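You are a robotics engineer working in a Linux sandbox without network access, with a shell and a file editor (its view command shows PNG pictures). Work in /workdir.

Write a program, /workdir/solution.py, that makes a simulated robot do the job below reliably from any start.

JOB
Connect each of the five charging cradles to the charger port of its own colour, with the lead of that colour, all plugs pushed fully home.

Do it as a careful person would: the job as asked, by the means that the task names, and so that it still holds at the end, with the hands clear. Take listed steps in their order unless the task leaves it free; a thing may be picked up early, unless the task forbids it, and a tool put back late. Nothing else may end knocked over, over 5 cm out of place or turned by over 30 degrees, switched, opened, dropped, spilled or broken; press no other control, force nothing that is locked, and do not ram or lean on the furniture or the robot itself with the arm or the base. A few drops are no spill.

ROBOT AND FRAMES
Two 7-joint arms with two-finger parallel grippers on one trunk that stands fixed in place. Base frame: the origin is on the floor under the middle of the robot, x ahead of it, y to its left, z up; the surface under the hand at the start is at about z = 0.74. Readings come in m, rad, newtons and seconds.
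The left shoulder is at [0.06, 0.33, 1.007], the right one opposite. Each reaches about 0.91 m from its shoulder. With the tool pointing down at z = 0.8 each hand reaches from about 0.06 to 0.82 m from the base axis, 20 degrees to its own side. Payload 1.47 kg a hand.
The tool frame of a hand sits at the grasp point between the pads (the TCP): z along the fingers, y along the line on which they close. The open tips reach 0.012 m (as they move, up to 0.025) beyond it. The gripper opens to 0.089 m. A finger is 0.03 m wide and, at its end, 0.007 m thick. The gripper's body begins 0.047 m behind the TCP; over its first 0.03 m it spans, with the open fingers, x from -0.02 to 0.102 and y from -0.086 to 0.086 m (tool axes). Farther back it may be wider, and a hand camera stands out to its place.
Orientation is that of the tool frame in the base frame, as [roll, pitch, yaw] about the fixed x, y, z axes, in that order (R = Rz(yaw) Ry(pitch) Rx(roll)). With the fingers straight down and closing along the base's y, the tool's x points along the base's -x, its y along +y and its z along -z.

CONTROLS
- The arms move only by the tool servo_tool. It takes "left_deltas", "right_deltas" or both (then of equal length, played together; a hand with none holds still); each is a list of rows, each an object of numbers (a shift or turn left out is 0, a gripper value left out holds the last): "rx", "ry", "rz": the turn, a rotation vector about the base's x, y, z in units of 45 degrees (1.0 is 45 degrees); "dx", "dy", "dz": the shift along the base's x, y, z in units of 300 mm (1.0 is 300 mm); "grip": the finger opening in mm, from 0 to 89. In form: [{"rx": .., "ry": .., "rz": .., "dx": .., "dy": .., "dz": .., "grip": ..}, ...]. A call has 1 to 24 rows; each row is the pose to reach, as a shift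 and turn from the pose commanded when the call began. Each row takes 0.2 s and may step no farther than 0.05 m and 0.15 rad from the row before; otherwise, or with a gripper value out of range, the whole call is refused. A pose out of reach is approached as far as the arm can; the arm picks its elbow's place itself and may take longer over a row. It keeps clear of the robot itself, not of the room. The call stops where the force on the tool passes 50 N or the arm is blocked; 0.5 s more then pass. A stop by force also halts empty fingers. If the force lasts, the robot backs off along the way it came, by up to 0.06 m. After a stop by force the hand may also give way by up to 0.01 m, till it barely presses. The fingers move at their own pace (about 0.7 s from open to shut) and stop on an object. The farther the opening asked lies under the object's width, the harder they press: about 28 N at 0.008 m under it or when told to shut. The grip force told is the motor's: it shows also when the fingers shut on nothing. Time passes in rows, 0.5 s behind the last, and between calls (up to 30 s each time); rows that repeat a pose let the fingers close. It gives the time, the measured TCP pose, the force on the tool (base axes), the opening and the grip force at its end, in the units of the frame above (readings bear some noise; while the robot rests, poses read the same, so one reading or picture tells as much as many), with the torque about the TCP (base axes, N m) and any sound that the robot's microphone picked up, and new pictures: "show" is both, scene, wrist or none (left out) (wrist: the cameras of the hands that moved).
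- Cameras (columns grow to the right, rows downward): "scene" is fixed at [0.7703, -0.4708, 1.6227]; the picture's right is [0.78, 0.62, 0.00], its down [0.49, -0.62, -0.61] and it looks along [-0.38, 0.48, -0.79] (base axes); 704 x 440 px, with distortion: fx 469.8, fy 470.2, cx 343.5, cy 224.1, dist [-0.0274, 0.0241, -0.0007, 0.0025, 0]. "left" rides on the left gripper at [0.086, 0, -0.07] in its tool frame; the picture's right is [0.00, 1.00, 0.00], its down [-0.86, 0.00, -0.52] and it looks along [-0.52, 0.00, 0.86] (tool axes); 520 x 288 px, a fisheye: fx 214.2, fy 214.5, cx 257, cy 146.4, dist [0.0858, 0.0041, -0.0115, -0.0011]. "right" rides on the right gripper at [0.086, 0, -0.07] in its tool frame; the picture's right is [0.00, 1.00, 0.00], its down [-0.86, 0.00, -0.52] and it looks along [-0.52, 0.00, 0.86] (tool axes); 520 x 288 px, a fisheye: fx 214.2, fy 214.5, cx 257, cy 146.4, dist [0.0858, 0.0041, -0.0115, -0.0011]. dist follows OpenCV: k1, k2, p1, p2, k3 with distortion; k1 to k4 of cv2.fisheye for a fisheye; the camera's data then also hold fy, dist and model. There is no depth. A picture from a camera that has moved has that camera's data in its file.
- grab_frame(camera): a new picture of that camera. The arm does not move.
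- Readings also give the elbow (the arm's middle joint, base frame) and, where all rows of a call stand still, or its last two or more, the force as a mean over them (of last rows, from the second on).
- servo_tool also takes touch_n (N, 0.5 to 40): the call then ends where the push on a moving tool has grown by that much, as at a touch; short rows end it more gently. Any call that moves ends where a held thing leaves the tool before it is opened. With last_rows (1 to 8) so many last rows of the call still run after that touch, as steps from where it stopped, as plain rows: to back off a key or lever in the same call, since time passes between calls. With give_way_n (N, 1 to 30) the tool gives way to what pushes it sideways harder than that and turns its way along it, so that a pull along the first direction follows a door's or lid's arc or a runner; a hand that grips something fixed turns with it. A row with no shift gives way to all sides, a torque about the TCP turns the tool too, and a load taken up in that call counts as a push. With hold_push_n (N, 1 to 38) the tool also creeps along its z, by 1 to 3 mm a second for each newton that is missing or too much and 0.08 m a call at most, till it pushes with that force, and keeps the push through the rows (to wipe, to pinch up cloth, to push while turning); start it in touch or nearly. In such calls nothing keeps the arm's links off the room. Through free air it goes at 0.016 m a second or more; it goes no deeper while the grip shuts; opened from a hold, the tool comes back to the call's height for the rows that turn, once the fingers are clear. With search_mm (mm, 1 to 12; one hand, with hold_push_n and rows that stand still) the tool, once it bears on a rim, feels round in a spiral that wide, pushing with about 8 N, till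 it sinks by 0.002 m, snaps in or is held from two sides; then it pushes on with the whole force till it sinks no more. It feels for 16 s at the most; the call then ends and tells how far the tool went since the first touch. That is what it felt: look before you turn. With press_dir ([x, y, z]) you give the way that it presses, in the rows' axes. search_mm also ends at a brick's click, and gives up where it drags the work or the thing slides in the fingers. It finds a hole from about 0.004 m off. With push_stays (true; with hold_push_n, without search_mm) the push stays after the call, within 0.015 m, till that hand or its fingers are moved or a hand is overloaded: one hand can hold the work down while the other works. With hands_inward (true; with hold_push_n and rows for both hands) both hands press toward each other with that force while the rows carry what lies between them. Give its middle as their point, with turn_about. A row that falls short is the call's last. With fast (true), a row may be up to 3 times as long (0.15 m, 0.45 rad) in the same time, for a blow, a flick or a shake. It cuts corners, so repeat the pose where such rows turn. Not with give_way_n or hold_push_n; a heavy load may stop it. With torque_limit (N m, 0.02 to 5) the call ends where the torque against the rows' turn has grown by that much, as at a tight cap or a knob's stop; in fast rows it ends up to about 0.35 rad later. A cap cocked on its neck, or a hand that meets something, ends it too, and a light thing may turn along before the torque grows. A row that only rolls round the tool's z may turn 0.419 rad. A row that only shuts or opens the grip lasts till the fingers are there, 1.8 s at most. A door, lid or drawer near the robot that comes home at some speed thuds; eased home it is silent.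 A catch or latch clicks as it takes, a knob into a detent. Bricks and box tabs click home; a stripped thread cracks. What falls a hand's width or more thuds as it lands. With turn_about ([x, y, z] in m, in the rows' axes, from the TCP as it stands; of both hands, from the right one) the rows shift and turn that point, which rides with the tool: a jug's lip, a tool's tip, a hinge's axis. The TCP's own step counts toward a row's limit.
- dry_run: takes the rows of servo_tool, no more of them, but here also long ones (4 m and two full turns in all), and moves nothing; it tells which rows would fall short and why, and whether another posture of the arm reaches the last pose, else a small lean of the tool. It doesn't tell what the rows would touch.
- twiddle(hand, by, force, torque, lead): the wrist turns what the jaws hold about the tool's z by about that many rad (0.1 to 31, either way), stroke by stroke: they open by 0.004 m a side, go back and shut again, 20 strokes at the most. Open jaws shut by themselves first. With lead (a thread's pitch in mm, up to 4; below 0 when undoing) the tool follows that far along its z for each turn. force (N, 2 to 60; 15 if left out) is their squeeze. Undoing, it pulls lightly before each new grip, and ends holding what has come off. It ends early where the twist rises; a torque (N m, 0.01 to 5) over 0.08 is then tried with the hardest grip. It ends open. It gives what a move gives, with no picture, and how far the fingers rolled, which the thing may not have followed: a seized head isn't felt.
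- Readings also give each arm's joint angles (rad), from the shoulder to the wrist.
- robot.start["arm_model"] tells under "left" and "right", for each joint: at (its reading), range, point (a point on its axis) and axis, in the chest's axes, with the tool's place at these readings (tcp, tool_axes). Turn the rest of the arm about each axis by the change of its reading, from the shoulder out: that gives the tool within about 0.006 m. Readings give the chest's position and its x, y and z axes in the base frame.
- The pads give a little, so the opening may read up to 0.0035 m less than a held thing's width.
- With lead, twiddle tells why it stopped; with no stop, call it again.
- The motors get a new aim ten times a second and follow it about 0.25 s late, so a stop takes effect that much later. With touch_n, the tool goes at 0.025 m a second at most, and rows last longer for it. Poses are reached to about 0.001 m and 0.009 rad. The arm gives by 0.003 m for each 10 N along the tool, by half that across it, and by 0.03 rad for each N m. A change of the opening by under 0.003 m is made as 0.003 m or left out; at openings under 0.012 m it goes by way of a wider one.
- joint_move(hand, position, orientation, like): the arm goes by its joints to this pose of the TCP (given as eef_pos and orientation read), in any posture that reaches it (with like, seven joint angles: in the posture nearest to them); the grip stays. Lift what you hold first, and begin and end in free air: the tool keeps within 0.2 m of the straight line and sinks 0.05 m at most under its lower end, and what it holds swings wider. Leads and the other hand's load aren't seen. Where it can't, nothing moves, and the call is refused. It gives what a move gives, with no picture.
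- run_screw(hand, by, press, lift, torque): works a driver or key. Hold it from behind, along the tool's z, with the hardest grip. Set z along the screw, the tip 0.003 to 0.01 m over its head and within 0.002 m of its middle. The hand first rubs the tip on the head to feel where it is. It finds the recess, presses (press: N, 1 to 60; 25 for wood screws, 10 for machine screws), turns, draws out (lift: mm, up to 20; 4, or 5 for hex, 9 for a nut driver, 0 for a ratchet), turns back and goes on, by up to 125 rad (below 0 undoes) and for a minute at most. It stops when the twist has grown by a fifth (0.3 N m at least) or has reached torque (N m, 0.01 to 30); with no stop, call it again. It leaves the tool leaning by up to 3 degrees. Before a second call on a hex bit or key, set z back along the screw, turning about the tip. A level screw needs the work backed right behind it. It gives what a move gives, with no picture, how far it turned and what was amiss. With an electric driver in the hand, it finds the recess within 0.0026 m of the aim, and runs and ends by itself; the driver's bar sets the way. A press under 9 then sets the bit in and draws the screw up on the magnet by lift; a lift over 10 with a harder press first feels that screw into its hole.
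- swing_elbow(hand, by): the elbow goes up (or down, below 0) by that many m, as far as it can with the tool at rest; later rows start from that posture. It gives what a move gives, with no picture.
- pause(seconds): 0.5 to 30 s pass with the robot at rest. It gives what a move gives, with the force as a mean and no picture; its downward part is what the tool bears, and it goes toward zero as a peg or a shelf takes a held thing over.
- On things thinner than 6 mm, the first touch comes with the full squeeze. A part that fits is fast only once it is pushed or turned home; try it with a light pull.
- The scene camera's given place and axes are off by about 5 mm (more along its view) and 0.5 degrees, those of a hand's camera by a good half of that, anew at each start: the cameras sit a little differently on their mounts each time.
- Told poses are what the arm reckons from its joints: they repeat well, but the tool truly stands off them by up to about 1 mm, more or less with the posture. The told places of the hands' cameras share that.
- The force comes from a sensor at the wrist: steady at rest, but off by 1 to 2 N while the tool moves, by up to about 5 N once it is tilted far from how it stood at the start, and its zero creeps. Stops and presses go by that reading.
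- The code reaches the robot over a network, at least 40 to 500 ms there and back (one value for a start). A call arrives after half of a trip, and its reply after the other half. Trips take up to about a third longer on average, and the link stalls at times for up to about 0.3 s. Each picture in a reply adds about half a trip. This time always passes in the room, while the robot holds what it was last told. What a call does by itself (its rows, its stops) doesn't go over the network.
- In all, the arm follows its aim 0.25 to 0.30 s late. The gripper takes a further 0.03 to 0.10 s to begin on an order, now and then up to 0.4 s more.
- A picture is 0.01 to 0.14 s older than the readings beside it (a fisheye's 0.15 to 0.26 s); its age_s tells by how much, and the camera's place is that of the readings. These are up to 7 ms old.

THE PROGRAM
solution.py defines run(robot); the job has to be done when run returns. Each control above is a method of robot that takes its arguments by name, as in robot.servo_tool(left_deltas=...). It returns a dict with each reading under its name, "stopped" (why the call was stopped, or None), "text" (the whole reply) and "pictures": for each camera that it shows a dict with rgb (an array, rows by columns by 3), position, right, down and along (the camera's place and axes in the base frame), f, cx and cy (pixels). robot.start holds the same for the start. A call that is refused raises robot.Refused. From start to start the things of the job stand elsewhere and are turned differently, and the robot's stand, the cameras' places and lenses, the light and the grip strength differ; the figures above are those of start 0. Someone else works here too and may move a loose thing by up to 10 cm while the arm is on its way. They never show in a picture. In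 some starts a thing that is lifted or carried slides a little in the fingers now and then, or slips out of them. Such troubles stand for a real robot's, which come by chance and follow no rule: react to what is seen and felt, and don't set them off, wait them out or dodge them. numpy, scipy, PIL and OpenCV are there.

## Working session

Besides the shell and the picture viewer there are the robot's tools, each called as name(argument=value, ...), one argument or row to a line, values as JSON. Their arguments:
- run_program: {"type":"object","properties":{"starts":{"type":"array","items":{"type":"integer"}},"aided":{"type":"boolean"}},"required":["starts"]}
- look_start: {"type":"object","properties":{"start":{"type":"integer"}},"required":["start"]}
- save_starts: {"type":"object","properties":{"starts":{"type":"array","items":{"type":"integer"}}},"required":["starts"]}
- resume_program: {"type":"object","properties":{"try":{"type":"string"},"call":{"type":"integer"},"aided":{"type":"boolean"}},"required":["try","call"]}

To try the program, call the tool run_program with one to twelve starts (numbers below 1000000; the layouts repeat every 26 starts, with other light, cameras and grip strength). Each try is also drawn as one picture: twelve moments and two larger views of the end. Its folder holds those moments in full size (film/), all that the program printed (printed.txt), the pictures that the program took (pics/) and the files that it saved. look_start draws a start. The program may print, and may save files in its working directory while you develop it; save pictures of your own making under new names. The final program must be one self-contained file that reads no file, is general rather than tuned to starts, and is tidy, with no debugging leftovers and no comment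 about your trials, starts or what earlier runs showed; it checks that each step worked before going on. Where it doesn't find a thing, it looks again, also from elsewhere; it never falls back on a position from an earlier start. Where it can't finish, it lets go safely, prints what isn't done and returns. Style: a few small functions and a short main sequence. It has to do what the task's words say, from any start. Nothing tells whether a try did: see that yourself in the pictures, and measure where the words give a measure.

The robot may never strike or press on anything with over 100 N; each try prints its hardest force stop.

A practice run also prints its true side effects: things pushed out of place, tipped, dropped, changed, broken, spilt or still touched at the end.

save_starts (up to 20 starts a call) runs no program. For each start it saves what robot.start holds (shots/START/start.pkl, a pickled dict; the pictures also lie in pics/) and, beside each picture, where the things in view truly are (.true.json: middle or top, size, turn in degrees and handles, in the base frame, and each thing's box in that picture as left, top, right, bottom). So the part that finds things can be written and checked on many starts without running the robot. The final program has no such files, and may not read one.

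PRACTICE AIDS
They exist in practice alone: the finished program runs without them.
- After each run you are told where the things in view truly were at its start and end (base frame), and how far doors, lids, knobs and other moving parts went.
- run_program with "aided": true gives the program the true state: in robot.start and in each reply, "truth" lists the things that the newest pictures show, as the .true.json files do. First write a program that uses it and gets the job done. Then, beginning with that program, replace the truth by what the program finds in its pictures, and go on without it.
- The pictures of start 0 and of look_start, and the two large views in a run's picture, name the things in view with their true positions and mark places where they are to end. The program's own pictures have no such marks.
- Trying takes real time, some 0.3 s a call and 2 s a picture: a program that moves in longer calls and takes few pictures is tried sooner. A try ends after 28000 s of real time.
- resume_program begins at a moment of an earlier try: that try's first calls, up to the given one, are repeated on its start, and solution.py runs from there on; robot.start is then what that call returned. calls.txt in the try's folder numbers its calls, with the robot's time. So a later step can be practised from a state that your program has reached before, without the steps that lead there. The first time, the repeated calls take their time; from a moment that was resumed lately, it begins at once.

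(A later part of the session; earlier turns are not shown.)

run_program(
  starts=[68,94,64,90,52,54,60,27,31,36,37,41],
  aided=true,
)

```text
start 68: the program ran to its end; ended at 1305 s after 806 calls; force stops 0; side effects: none; picture: runs/021_start68/film.png
truly, at the start (base frame, m): red lead middle [0.452, 0.176, 0.742]; red plug middle [0.571, 0.135, 0.746], turned -120.0 degrees; red plug middle [0.547, 0.093, 0.746], turned -120.0 degrees; blue lead middle [0.385, -0.229, 0.742]; blue plug middle [0.501, -0.276, 0.746], turned -123.0 degrees; blue plug middle [0.475, -0.317, 0.746], turned -123.0 degrees; green lead middle [0.444, -0.068, 0.744]; green plug middle [0.54, 0.01, 0.746], turned -66.0 degrees; green plug middle [0.565, -0.032, 0.746], turned -62.0 degrees; yellow lead middle [0.443, 0.28, 0.742]; yellow plug middle [0.561, 0.322, 0.746], turned -82.0 degrees; yellow plug middle [0.568, 0.274, 0.746], turned -82.0 degrees; black lead middle [0.427, -0.098, 0.743]; black plug middle [0.548, -0.127, 0.746], turned -114.0 degrees; black plug middle [0.529, -0.171, 0.746], turned -110.0 degrees; nutmeg grinder middle [0.756, 0.205, 0.818], turned -90.0 degrees
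truly, at the end (base frame, m): red lead middle [0.562, 0.143, 0.757]; red plug middle [0.65, 0.3, 0.776], turned -90.0 degrees; red plug middle [0.65, -0.014, 0.776], turned -90.0 degrees; blue lead middle [0.555, 0.058, 0.758]; blue plug middle [0.65, 0.205, 0.775], turned -90.0 degrees; blue plug middle [0.65, -0.086, 0.776], turned -90.0 degrees; green lead middle [0.596, -0.047, 0.767]; green plug middle [0.65, 0.11, 0.776], turned -89.0 degrees; green plug middle [0.65, -0.122, 0.776], turned -90.0 degrees; yellow lead middle [0.541, -0.092, 0.758]; yellow plug middle [0.65, 0.022, 0.776], turned -90.0 degrees; yellow plug middle [0.65, -0.21, 0.776], turned -90.0 degrees; black lead middle [0.597, -0.145, 0.767]; black plug middle [0.65, -0.05, 0.776], turned -90.0 degrees; black plug middle [0.65, -0.305, 0.776], turned -91.0 degrees; milk whisk middle [0.756, 0.3, 0.828], turned -90.0 degrees
clock 1305 wall 1023 calls 806

start 94: the program ran to its end; ended at 1192 s after 765 calls; force stops 0; side effects: none; picture: runs/021_start94/film.png
truly, at the start (base frame, m): red lead middle [0.452, 0.176, 0.742]; red plug middle [0.571, 0.135, 0.746], turned -120.0 degrees; red plug middle [0.547, 0.093, 0.746], turned -120.0 degrees; blue lead middle [0.385, -0.229, 0.742]; blue plug middle [0.501, -0.276, 0.746], turned -123.0 degrees; blue plug middle [0.475, -0.317, 0.746], turned -123.0 degrees; green lead middle [0.444, -0.068, 0.744]; green plug middle [0.54, 0.01, 0.746], turned -66.0 degrees; green plug middle [0.565, -0.032, 0.746], turned -62.0 degrees; yellow lead middle [0.443, 0.28, 0.742]; yellow plug middle [0.561, 0.322, 0.746], turned -82.0 degrees; yellow plug middle [0.568, 0.274, 0.746], turned -82.0 degrees; black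 lead middle [0.427, -0.098, 0.743]; black plug middle [0.548, -0.127, 0.746], turned -114.0 degrees; black plug middle [0.529, -0.171, 0.746], turned -110.0 degrees; electric corkscrew middle [0.756, 0.11, 0.824], turned -90.0 degrees
truly, at the end (base frame, m): red lead middle [0.561, 0.143, 0.757]; red plug middle [0.65, 0.3, 0.776], turned -90.0 degrees; red plug middle [0.65, -0.014, 0.776], turned -90.0 degrees; blue lead middle [0.554, 0.058, 0.759]; blue plug middle [0.65, 0.205, 0.776], turned -90.0 degrees; blue plug middle [0.65, -0.086, 0.776], turned -90.0 degrees; green lead middle [0.598, -0.049, 0.768]; green plug middle [0.65, 0.11, 0.776], turned -89.0 degrees; green plug middle [0.65, -0.122, 0.776], turned -90.0 degrees; yellow lead middle [0.541, -0.092, 0.759]; yellow plug middle [0.65, 0.022, 0.776], turned -90.0 degrees; yellow plug middle [0.65, -0.21, 0.776], turned -90.0 degrees; black lead middle [0.599, -0.146, 0.767]; black plug middle [0.65, -0.05, 0.776], turned -90.0 degrees; black plug middle [0.65, -0.305, 0.776], turned -91.0 degrees; milk whisk middle [0.756, 0.3, 0.828], turned -90.0 degrees
clock 1192 wall 937 calls 765

start 64: the program ran to its end; ended at 2111 s after 1344 calls; force stops 0; side effects: none; picture: runs/021_start64/film.png
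truly, at the start (base frame, m): red lead middle [0.416, 0.158, 0.744]; red plug middle [0.527, 0.191, 0.746], turned -97.0 degrees; red plug middle [0.549, 0.144, 0.746], turned -87.0 degrees; blue lead middle [0.445, -0.223, 0.742]; blue plug middle [0.566, -0.256, 0.746], turned -117.0 degrees; blue plug middle [0.544, -0.299, 0.746], turned -118.0 degrees; green lead middle [0.402, 0.13, 0.743]; green plug middle [0.525, 0.103, 0.746], turned -116.0 degrees; green plug middle [0.504, 0.058, 0.746], turned -106.0 degrees; yellow lead middle [0.455, 0.289, 0.742]; yellow plug middle [0.541, 0.38, 0.746], turned -55.0 degrees; yellow plug middle [0.569, 0.341, 0.746], turned -55.0 degrees; black lead middle [0.341, -0.152, 0.743]; black plug middle [0.467, -0.101, 0.746], turned -74.0 degrees; black plug middle [0.448, -0.131, 0.746], turned -62.0 degrees; candle lighter middle [0.706, -0.16, 0.832], turned -90.0 degrees
truly, at the end (base frame, m): red lead middle [0.526, 0.187, 0.761]; red plug middle [0.6, 0.35, 0.776], turned -90.0 degrees; red plug middle [0.6, 0.036, 0.776], turned -82.0 degrees; blue lead middle [0.544, 0.096, 0.772]; blue plug middle [0.6, -0.036, 0.776], turned -90.0 degrees; blue plug middle [0.6, 0.255, 0.776], turned -90.0 degrees; green lead middle [0.526, 0.088, 0.762]; green plug middle [0.6, 0.16, 0.776], turned -90.0 degrees; green plug middle [0.6, -0.072, 0.776], turned -81.0 degrees; yellow lead middle [0.491, -0.045, 0.758]; yellow plug middle [0.6, 0.072, 0.776], turned -90.0 degrees; yellow plug middle [0.6, -0.16, 0.776], turned -90.0 degrees; black lead middle [0.533, -0.083, 0.765]; black plug middle [0.6, 0.0, 0.776], turned -90.0 degrees; black plug middle [0.6, -0.255, 0.776], turned -90.0 degrees; milk whisk middle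 [0.706, 0.35, 0.828], turned -90.0 degrees
clock 2111 wall 1485 calls 1344

start 90: the program ran to its end; ended at 3698 s after 2247 calls; force stops 0; side effects: none; picture: runs/021_start90/film.png
truly, at the start (base frame, m): red lead middle [0.416, 0.158, 0.744]; red plug middle [0.527, 0.191, 0.746], turned -97.0 degrees; red plug middle [0.549, 0.144, 0.746], turned -87.0 degrees; blue lead middle [0.445, -0.223, 0.742]; blue plug middle [0.566, -0.256, 0.746], turned -117.0 degrees; blue plug middle [0.544, -0.299, 0.746], turned -118.0 degrees; green lead middle [0.402, 0.13, 0.743]; green plug middle [0.525, 0.103, 0.746], turned -116.0 degrees; green plug middle [0.504, 0.058, 0.746], turned -106.0 degrees; yellow lead middle [0.455, 0.289, 0.742]; yellow plug middle [0.541, 0.38, 0.746], turned -55.0 degrees; yellow plug middle [0.569, 0.341, 0.746], turned -55.0 degrees; black lead middle [0.341, -0.152, 0.743]; black plug middle [0.467, -0.101, 0.746], turned -74.0 degrees; black plug middle [0.448, -0.131, 0.746], turned -62.0 degrees; candle lighter middle [0.706, -0.16, 0.832], turned -90.0 degrees
truly, at the end (base frame, m): red lead middle [0.551, 0.174, 0.773]; red plug middle [0.6, 0.35, 0.776], turned -90.0 degrees; red plug middle [0.6, 0.036, 0.776], turned 102.0 degrees; blue lead middle [0.534, 0.094, 0.771]; blue plug middle [0.6, 0.255, 0.776], turned -90.0 degrees; blue plug middle [0.6, -0.036, 0.776], turned -90.0 degrees; green lead middle [0.541, 0.052, 0.775]; green plug middle [0.472, 0.087, 0.752], turned -41.0 degrees; green plug middle [0.6, -0.072, 0.776], turned 93.0 degrees; yellow lead middle [0.496, -0.058, 0.758]; yellow plug middle [0.6, 0.072, 0.776], turned -90.0 degrees; yellow plug middle [0.6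, -0.16, 0.776], turned -80.0 degrees; black lead middle [0.497, -0.129, 0.756]; black plug middle [0.6, 0.0, 0.776], turned -90.0 degrees; black plug middle [0.6, -0.255, 0.776], turned -90.0 degrees; milk whisk middle [0.706, 0.35, 0.828], turned -90.0 degrees
not done: the green cradle is not plugged in
clock 3698 wall 2557 calls 2247

start 52: the program ran to its end; ended at 1354 s after 879 calls; force stops 0; side effects: none; picture: runs/021_start52/film.png
truly, at the start (base frame, m): red lead middle [0.391, 0.233, 0.744]; red plug middle [0.507, 0.182, 0.746], turned -125.0 degrees; red plug middle [0.478, 0.143, 0.746], turned -124.0 degrees; blue lead middle [0.447, -0.294, 0.742]; blue plug middle [0.549, -0.221, 0.746], turned -65.0 degrees; blue plug middle [0.569, -0.265, 0.746], turned -65.0 degrees; green lead middle [0.435, 0.146, 0.743]; green plug middle [0.56, 0.125, 0.746], turned -109.0 degrees; green plug middle [0.54, 0.083, 0.746], turned -112.0 degrees; yellow lead middle [0.372, 0.307, 0.743]; yellow plug middle [0.472, 0.385, 0.746], turned -62.0 degrees; yellow plug middle [0.492, 0.341, 0.746], turned -65.0 degrees; black lead middle [0.474, 0.069, 0.743]; black plug middle [0.589, 0.021, 0.746], turned -122.0 degrees; black plug middle [0.563, -0.02, 0.746], turned -123.0 degrees; electric corkscrew middle [0.756, 0.21, 0.824], turned -90.0 degrees
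truly, at the end (base frame, m): red lead middle [0.58, 0.215, 0.763]; red plug middle [0.65, 0.4, 0.776], turned -89.0 degrees; red plug middle [0.65, 0.086, 0.776], turned -89.0 degrees; blue lead middle [0.554, 0.158, 0.758]; blue plug middle [0.65, 0.305, 0.776], turned -89.0 degrees; blue plug middle [0.65, 0.014, 0.776], turned -90.0 degrees; green lead middle [0.544, 0.094, 0.754]; green plug middle [0.65, 0.21, 0.776], turned -90.0 degrees; green plug middle [0.65, -0.022, 0.776], turned -90.0 degrees; yellow lead middle [0.573, 0.028, 0.764]; yellow plug middle [0.65, 0.122, 0.776], turned -90.0 degrees; yellow plug middle [0.65, -0.11, 0.776], turned -89.0 degrees; black lead middle [0.547, -0.072, 0.755]; black plug middle [0.65, 0.05, 0.776], turned -89.0 degrees; black plug middle [0.65, -0.205, 0.776], turned -90.0 degrees; milk whisk middle [0.756, 0.4, 0.828], turned -90.0 degrees
clock 1354 wall 1031 calls 879

start 54: the program ran to its end; ended at 1067 s after 747 calls; force stops 0; side effects: none; picture: runs/021_start54/film.png
truly, at the start (base frame, m): red lead middle [0.546, 0.199, 0.742]; red plug middle [0.669, 0.224, 0.746], turned -90.0 degrees; red plug middle [0.67, 0.176, 0.746], turned -90.0 degrees; blue lead middle [0.515, -0.33, 0.742]; blue plug middle [0.616, -0.256, 0.746], turned -65.0 degrees; blue plug middle [0.637, -0.299, 0.746], turned -65.0 degrees; green lead middle [0.485, 0.024, 0.743]; green plug middle [0.609, 0.067, 0.746], turned -79.0 degrees; green plug middle [0.601, 0.027, 0.746], turned -81.0 degrees; yellow lead middle [0.488, 0.392, 0.742]; yellow plug middle [0.612, 0.415, 0.746], turned -91.0 degrees; yellow plug middle [0.611, 0.367, 0.746], turned -91.0 degrees; black lead middle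 [0.504, -0.029, 0.743]; black plug middle [0.624, -0.085, 0.746], turned -122.0 degrees; black plug middle [0.583, -0.117, 0.746], turned -118.0 degrees; honey stirrer middle [0.806, -0.205, 0.831], turned -90.0 degrees
truly, at the end (base frame, m): red lead middle [0.612, 0.243, 0.757]; red plug middle [0.7, 0.4, 0.776], turned -90.0 degrees; red plug middle [0.7, 0.086, 0.776], turned -91.0 degrees; blue lead middle [0.604, 0.159, 0.758]; blue plug middle [0.7, 0.305, 0.776], turned -90.0 degrees; blue plug middle [0.7, 0.014, 0.776], turned -91.0 degrees; green lead middle [0.593, 0.095, 0.754]; green plug middle [0.7, 0.21, 0.776], turned -90.0 degrees; green plug middle [0.699, -0.021, 0.776], turned -92.0 degrees; yellow lead middle [0.591, 0.009, 0.758]; yellow plug middle [0.7, 0.122, 0.776], turned -90.0 degrees; yellow plug middle [0.7, -0.11, 0.776], turned -91.0 degrees; black lead middle [0.597, -0.076, 0.755]; black plug middle [0.7, 0.05, 0.776], turned -90.0 degrees; milk whisk middle [0.806, 0.4, 0.828], turned -90.0 degrees; nutmeg grinder middle [0.806, 0.305, 0.818], turned -90.0 degrees
clock 1067 wall 863 calls 747

start 60: the program ran to its end; ended at 2040 s after 1007 calls; force stops 0; side effects: none; picture: runs/021_start60/film.png
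truly, at the start (base frame, m): red lead middle [0.474, 0.177, 0.744]; red plug middle [0.599, 0.166, 0.746], turned -107.0 degrees; red plug middle [0.586, 0.119, 0.746], turned -103.0 degrees; blue lead middle [0.524, -0.241, 0.743]; blue plug middle [0.641, -0.29, 0.746], turned -123.0 degrees; blue plug middle [0.612, -0.328, 0.746], turned -123.0 degrees; green lead middle [0.501, 0.073, 0.742]; green plug middle [0.625, 0.059, 0.746], turned -108.0 degrees; green plug middle [0.611, 0.013, 0.746], turned -108.0 degrees; yellow lead middle [0.44, 0.207, 0.744]; yellow plug middle [0.518, 0.304, 0.746], turned -51.0 degrees; yellow plug middle [0.549, 0.268, 0.746], turned -51.0 degrees; black lead middle [0.482, -0.143, 0.743]; black plug middle [0.567, -0.052, 0.746], turned -53.0 degrees; black plug middle [0.596, -0.091, 0.746], turned -53.0 degrees
truly, at the end (base frame, m): red lead middle [0.618, 0.181, 0.759]; red plug middle [0.7, 0.35, 0.776], turned -90.0 degrees; red plug middle [0.7, 0.036, 0.776], turned -90.0 degrees; blue lead middle [0.626, 0.074, 0.774]; blue plug middle [0.7, 0.255, 0.776], turned 100.0 degrees; blue plug middle [0.7, -0.036, 0.776], turned 90.0 degrees; green lead middle [0.595, 0.045, 0.752]; green plug middle [0.7, 0.16, 0.776], turned -90.0 degrees; green plug middle [0.7, -0.072, 0.776], turned -90.0 degrees; yellow lead middle [0.629, -0.016, 0.772]; yellow plug middle [0.699, -0.16, 0.775], turned -2.0 degrees; yellow plug middle [0.7, 0.072, 0.776], turned -90.0 degrees; black lead middle [0.631, -0.108, 0.767]; black plug middle [0.7, -0.255, 0.776], turned -91.0 degrees; black plug middle [0.7, 0.0, 0.776], turned -90.0 degrees; milk whisk middle [0.806, 0.35, 0.828], turned -90.0 degrees
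clock 2039 wall 1372 calls 1007

start 27: the program ran to its end; ended at 1503 s after 955 calls; force stops 0; side effects: none; picture: runs/021_start27/film.png
truly, at the start (base frame, m): red lead middle [0.329, 0.044, 0.742]; red plug middle [0.454, 0.059, 0.746], turned -94.0 degrees; red plug middle [0.45, 0.011, 0.746], turned -94.0 degrees; blue lead middle [0.345, -0.292, 0.742]; blue plug middle [0.458, -0.237, 0.746], turned -75.0 degrees; blue plug middle [0.47, -0.284, 0.746], turned -75.0 degrees; green lead middle [0.424, -0.01, 0.743]; green plug middle [0.517, -0.01, 0.746], turned -65.0 degrees; green plug middle [0.538, -0.053, 0.746], turned -65.0 degrees; yellow lead middle [0.45, 0.189, 0.742]; yellow plug middle [0.554, 0.26, 0.746], turned -67.0 degrees; yellow plug middle [0.573, 0.216, 0.746], turned -67.0 degrees; black lead middle [0.335, -0.12, 0.742]; black plug middle [0.458, -0.099, 0.746], turned -91.0 degrees; black plug middle [0.457, -0.147, 0.746], turned -91.0 degrees; electric corkscrew middle [0.706, 0.16, 0.824], turned -90.0 degrees
truly, at the end (base frame, m): red lead middle [0.511, 0.191, 0.76]; red plug middle [0.6, 0.35, 0.776], turned -163.0 degrees; red plug middle [0.6, 0.036, 0.776], turned -90.0 degrees; blue lead middle [0.504, 0.108, 0.759]; blue plug middle [0.6, 0.255, 0.776], turned -90.0 degrees; blue plug middle [0.6, -0.036, 0.776], turned -90.0 degrees; green lead middle [0.498, 0.062, 0.755]; green plug middle [0.6, 0.16, 0.776], turned -90.0 degrees; green plug middle [0.6, -0.072, 0.776], turned -90.0 degrees; yellow lead middle [0.492, -0.043, 0.758]; yellow plug middle [0.6, 0.072, 0.776], turned -90.0 degrees; yellow plug middle [0.6, -0.16, 0.776], turned -90.0 degrees; black lead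 middle [0.497, -0.128, 0.756]; black plug middle [0.6, 0.0, 0.776], turned -90.0 degrees; black plug middle [0.6, -0.255, 0.776], turned -90.0 degrees; milk whisk middle [0.706, 0.35, 0.828], turned -90.0 degrees
clock 1502 wall 1125 calls 955

start 31: the program ran to its end; ended at 1083 s after 712 calls; force stops 0; side effects: none; picture: runs/021_start31/film.png
truly, at the start (base frame, m): red lead middle [0.431, 0.277, 0.742]; red plug middle [0.55, 0.24, 0.746], turned -121.0 degrees; red plug middle [0.528, 0.199, 0.746], turned -112.0 degrees; blue lead middle [0.429, -0.336, 0.742]; blue plug middle [0.541, -0.278, 0.746], turned -73.0 degrees; blue plug middle [0.554, -0.324, 0.746], turned -73.0 degrees; green lead middle [0.493, 0.116, 0.742]; green plug middle [0.609, 0.163, 0.746], turned -79.0 degrees; green plug middle [0.618, 0.116, 0.746], turned -79.0 degrees; yellow lead middle [0.446, 0.324, 0.744]; yellow plug middle [0.574, 0.357, 0.746], turned -75.0 degrees; yellow plug middle [0.56, 0.313, 0.746], turned -75.0 degrees; black lead middle [0.482, -0.177, 0.742]; black plug middle [0.596, -0.125, 0.746], turned -76.0 degrees; black plug middle [0.607, -0.171, 0.746], turned -76.0 degrees; honey stirrer middle [0.756, -0.205, 0.831], turned -90.0 degrees
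truly, at the end (base frame, m): red lead middle [0.561, 0.243, 0.757]; red plug middle [0.65, 0.4, 0.776], turned -90.0 degrees; red plug middle [0.65, 0.086, 0.776], turned -90.0 degrees; blue lead middle [0.554, 0.158, 0.759]; blue plug middle [0.65, 0.305, 0.776], turned -90.0 degrees; blue plug middle [0.65, 0.014, 0.776], turned -90.0 degrees; green lead middle [0.543, 0.093, 0.753]; green plug middle [0.65, 0.21, 0.776], turned -90.0 degrees; green plug middle [0.65, -0.022, 0.776], turned -90.0 degrees; yellow lead middle [0.542, 0.008, 0.758]; yellow plug middle [0.65, 0.122, 0.776], turned -90.0 degrees; yellow plug middle [0.65, -0.11, 0.776], turned -90.0 degrees; black lead middle [0.547, -0.077, 0.756]; black plug middle [0.65, 0.05, 0.776], turned -90.0 degrees; black plug middle [0.65, -0.205, 0.776], turned -90.0 degrees; milk whisk middle [0.756, 0.4, 0.828], turned -90.0 degrees
clock 1083 wall 854 calls 712

start 36: the program ran to its end; ended at 1232 s after 846 calls; force stops 0; side effects: none; picture: runs/021_start36/film.png
truly, at the start (base frame, m): red lead middle [0.459, 0.074, 0.743]; red plug middle [0.594, 0.109, 0.746], turned -83.0 degrees; red plug middle [0.567, 0.063, 0.746], turned -75.0 degrees; blue lead middle [0.369, -0.351, 0.742]; blue plug middle [0.48, -0.293, 0.746], turned -73.0 degrees; blue plug middle [0.494, -0.339, 0.746], turned -73.0 degrees; green lead middle [0.488, -0.01, 0.742]; green plug middle [0.611, -0.033, 0.746], turned -111.0 degrees; green plug middle [0.594, -0.078, 0.746], turned -113.0 degrees; yellow lead middle [0.426, 0.334, 0.742]; yellow plug middle [0.549, 0.313, 0.746], turned -111.0 degrees; yellow plug middle [0.532, 0.268, 0.746], turned -111.0 degrees; black lead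 middle [0.399, -0.117, 0.742]; black plug middle [0.522, -0.092, 0.746], turned -90.0 degrees; black plug middle [0.523, -0.14, 0.746], turned -90.0 degrees; nutmeg grinder middle [0.756, 0.255, 0.818], turned -90.0 degrees
truly, at the end (base frame, m): red lead middle [0.561, 0.193, 0.757]; red plug middle [0.65, 0.35, 0.776], turned -90.0 degrees; red plug middle [0.65, 0.036, 0.776], turned -90.0 degrees; blue lead middle [0.554, 0.108, 0.758]; blue plug middle [0.65, 0.255, 0.776], turned -90.0 degrees; blue plug middle [0.65, -0.036, 0.776], turned -90.0 degrees; green lead middle [0.543, 0.043, 0.755]; green plug middle [0.65, 0.16, 0.776], turned -90.0 degrees; green plug middle [0.65, -0.072, 0.776], turned -90.0 degrees; yellow lead middle [0.542, -0.042, 0.758]; yellow plug middle [0.65, 0.072, 0.776], turned -90.0 degrees; yellow plug middle [0.65, -0.16, 0.776], turned -90.0 degrees; black lead middle [0.547, -0.128, 0.756]; black plug middle [0.65, 0.0, 0.776], turned -90.0 degrees; milk whisk middle [0.756, 0.35, 0.828], turned -90.0 degrees; nutmeg grinder middle [0.756, 0.255, 0.818], turned -90.0 degrees
clock 1232 wall 960 calls 846

start 37: the program ran to its end; ended at 1236 s after 667 calls; force stops 0; side effects: none; picture: runs/021_start37/film.png
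truly, at the start (base frame, m): red lead middle [0.417, 0.104, 0.742]; red plug middle [0.542, 0.112, 0.746], turned -97.0 degrees; red plug middle [0.536, 0.065, 0.746], turned -97.0 degrees; blue lead middle [0.522, -0.527, 0.742]; blue plug middle [0.614, -0.441, 0.746], turned -58.0 degrees; blue plug middle [0.639, -0.482, 0.746], turned -58.0 degrees; green lead middle [0.415, -0.073, 0.742]; green plug middle [0.54, -0.082, 0.746], turned -105.0 degrees; green plug middle [0.527, -0.128, 0.746], turned -105.0 degrees; yellow lead middle [0.499, 0.202, 0.742]; yellow plug middle [0.624, 0.205, 0.746], turned -100.0 degrees; yellow plug middle [0.616, 0.158, 0.746], turned -100.0 degrees; black lead middle [0.383, -0.249, 0.742]; black plug middle [0.496, -0.195, 0.746], turned -75.0 degrees; black plug middle [0.508, -0.241, 0.746], turned -75.0 degrees; honey stirrer middle [0.756, -0.355, 0.831], turned -90.0 degrees
truly, at the end (base frame, m): red lead middle [0.561, 0.093, 0.757]; red plug middle [0.65, 0.25, 0.776], turned -90.0 degrees; red plug middle [0.65, -0.064, 0.776], turned -90.0 degrees; blue lead middle [0.554, 0.007, 0.759]; blue plug middle [0.65, 0.155, 0.776], turned -90.0 degrees; blue plug middle [0.65, -0.136, 0.776], turned -90.0 degrees; green lead middle [0.543, -0.056, 0.754]; green plug middle [0.65, 0.06, 0.776], turned -90.0 degrees; green plug middle [0.65, -0.172, 0.776], turned -90.0 degrees; yellow lead middle [0.542, -0.142, 0.758]; yellow plug middle [0.65, -0.028, 0.776], turned -90.0 degrees; yellow plug middle [0.65, -0.26, 0.776], turned -90.0 degrees; black lead middle [0.547, -0.228, 0.756]; black plug middle [0.65, -0.1, 0.776], turned -90.0 degrees; black plug middle [0.65, -0.355, 0.776], turned -90.0 degrees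; milk whisk middle [0.756, 0.25, 0.828], turned -90.0 degrees
clock 1236 wall 870 calls 667

start 41: the program ran to its end; ended at 1314 s after 754 calls; force stops 0; side effects: none; picture: runs/021_start41/film.png
truly, at the start (base frame, m): red lead middle [0.356, 0.154, 0.743]; red plug middle [0.484, 0.136, 0.746], turned -110.0 degrees; red plug middle [0.465, 0.1, 0.746], turned -106.0 degrees; blue lead middle [0.369, -0.36, 0.742]; blue plug middle [0.477, -0.295, 0.746], turned -70.0 degrees; blue plug middle [0.493, -0.341, 0.746], turned -70.0 degrees; green lead middle [0.427, 0.119, 0.742]; green plug middle [0.554, 0.099, 0.746], turned -111.0 degrees; green plug middle [0.531, 0.056, 0.746], turned -107.0 degrees; yellow lead middle [0.418, 0.335, 0.742]; yellow plug middle [0.536, 0.377, 0.746], turned -82.0 degrees; yellow plug middle [0.543, 0.33, 0.746], turned -82.0 degrees; black lead middle [0.429, -0.083, 0.742]; black plug middle [0.553, -0.106, 0.746], turned -112.0 degrees; black plug middle [0.535, -0.15, 0.746], turned -112.0 degrees; nutmeg grinder middle [0.706, 0.255, 0.818], turned -90.0 degrees
truly, at the end (base frame, m): red lead middle [0.511, 0.193, 0.757]; red plug middle [0.6, 0.35, 0.776], turned -90.0 degrees; red plug middle [0.6, 0.036, 0.776], turned -90.0 degrees; blue lead middle [0.504, 0.109, 0.759]; blue plug middle [0.6, 0.255, 0.776], turned -90.0 degrees; blue plug middle [0.6, -0.036, 0.776], turned -90.0 degrees; green lead middle [0.493, 0.043, 0.755]; green plug middle [0.6, 0.16, 0.776], turned -90.0 degrees; green plug middle [0.6, -0.072, 0.776], turned -90.0 degrees; yellow lead middle [0.492, -0.042, 0.758]; yellow plug middle [0.6, 0.072, 0.776], turned -90.0 degrees; yellow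 plug middle [0.6, -0.16, 0.776], turned -90.0 degrees; black lead middle [0.497, -0.127, 0.756]; black plug middle [0.6, 0.0, 0.776], turned -90.0 degrees; black plug middle [0.6, -0.255, 0.776], turned -90.0 degrees; milk whisk middle [0.706, 0.35, 0.828], turned -90.0 degrees
clock 1314 wall 885 calls 754
```

```bash
cd /workdir && python tools/res.py 021 | cut -c1-1000
```

```text
021_27 ok | uu gX97:L gX122:L kC147:S kP183:S rX218:L rX243:!cL rX276:L gC299:xS rX344:h58(w3)DL gP372:(w20) gP397:h-18(w6)Lu gP429:S yX470:L yX493:RuL rC523:S rP558:uuS bC604:uL bP632:S bC670:uuS yC713:L yP737:S yC771:uuSu..........=10
021_31 ok | uu gP92:S gC127:S kP162:S kC199:S yX233:L yX256:L rC279:S rP310:S bC346:L bP370:S bC403:uS yC445:(w20) yC464:h42(w7)DL yP492:S yC526:S..........=10
021_36 ok | uu gX89:L gX114:L kC138:S kP172:S rX208:L rX232:L gP257:S gC296:S yX333:L yX356:L rC379:S yX411:h56(w3)DL rP438:h66(w3)DL rP462:S bC500:L bP524:S bC557:S yC589:L yP615:S yC648:uuSu..........=10
021_37 ok | uu gC93:S gP130:S kC162:S kP194:S yX228:L yX251:L rC278:S rP310:S bC347:L bP373:S bC408:S yC443:L yP467:S yC500:S..........=10
021_41 ok | uu kP97:S kC135:S rX172:L rX197:L gP222:S gC260:S yX294:L rC319:S rP356:uuS bC400:L bP424:S bC461:uuS yC506:L yP530:S yC565:uuSu..........=10
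021_52 ok | uu kC92:S kP125:S rX158:L gC183:S rX220:(w20) rX240:h-18(w6)L gP269:(w20) gP289:h90(w2)DLu gP340:S rP376:S rC410:h78(w3)DL rC437:S yC469:L bC495:L yP519:S yC557:(w17) yC577:h44(w7)DL yC605:h-18(w5)L yC628:S bP662:S bC696:S...u.......=10
021_54 ok | uu gX80:L kP105:S kC137:S yX171:L rC194:S rP230:h42(w7)DL rP257:L rP285:S gP317:xxxS gC375:S bC407:L bP431:S bC463:S yC499:L yP525:S yC565:S..........=10
021_60 ok | uu kC89:(w20) kC109:h-18(w6)L rX144:L gC173:S gP209:S rP244:S rC276:S kC311:S kP346:(w20) kP374:L kP402:i0u kP435:(w20) kP474:h52(w3)DL kP501:S yC537:L yP567:S yC604:(w17) yC626:h58(w3)DL yC655:xxxxxS bC744:h80(w0)L bC766:L bP792:S bC826:S.....[7]....=10
021_64 ok | uu bX97:h42(w8)DL kC123:S kP163:S rX197:L gP221:(w20) gP241:h-18(w6)L gP268:uuu(w20) yX304:h48(w3)DL rP331:(w14) rP351:uh42(w8)DL rP384:S rC418:L rC443:S gC477:(w20) gC501:(w17) gC521:h42(w8)DL gC550:uxSu gP610:u(w17) gP634:h-18(w5)L gP658:uu(w17) gP688:h42(w8)DL<thud> gP714:uu(w17) gP742:uh-18(w6)L gP770:uu(w17)u gP803:uuh42(w7)DL gP840:uu(w17) gP870:uuh-18(w5)L gP903:uS yC944:L bC968:L yP992:S yC1026:uuS bP1072:S bC1108:h112(w2)!dL bC1132:h70(w3)DL bC1155:S..........=10
021_68 ok | uu kC95:S kP127:h-18(w5)L kP152:uuu(w20) kP195:h50(w2)DL kP225:xS rX271:L gP299:S gC336:S yX370:L rC393:S rP431:S bC466:L bP492:S bC528:S yC567:L yP591:S yC625:uuSRu..........=10
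021_90 FAIL | uu bX97:h42(w8)DL kC127:S kP159:S rX193:L gP217:(w20) gP247:h-18(w6)L rX276:L gP301:h42(w8)DL yX328:h46(w6)DL rP354:S gX388:u(w20)u gX411:h58(w14)Lu gX434:h-18(w5)L rC465:S bC497:h50(w6)DL yC525:L yP549:S yC582:uuxxxxxxxxL yC694:uuS bP736:uS bC776:uuS gP820:uu(w20) gP853:h-18(w12)L gP880:h52(w0)L gP900:(w20) gP933:h-18(w5)L gP968:(w17) gP988:h-18(w14)L gP1009:(w17) gP1031:h98(w14)Lu gP1055:h-18(w5)L gP1081:h-18(w12)L gP1105:uu(w17) gP1133:uuh-18(w5)L gP1166:uuS gC1210:(w16) gC1234:h-18(w0)L gC1259:(w17) gC1283:h-18(w0)Lu.......(w0)..=9.......(w0)..=9.......(w0)..=9u.......(w0)..=9.......(w0)..=9u.......(w0)..=9
021_94 ok | uu kC95:S kP133:h-18(w6)L kP158:h56(w3)DL kP184:xS rX234:L gP262:S gC298:S yX333:L rC361:S rP395:S bC429:L bP455:S bC489:S yC521:L yP545:S yC579:uuSRu..........=10
```

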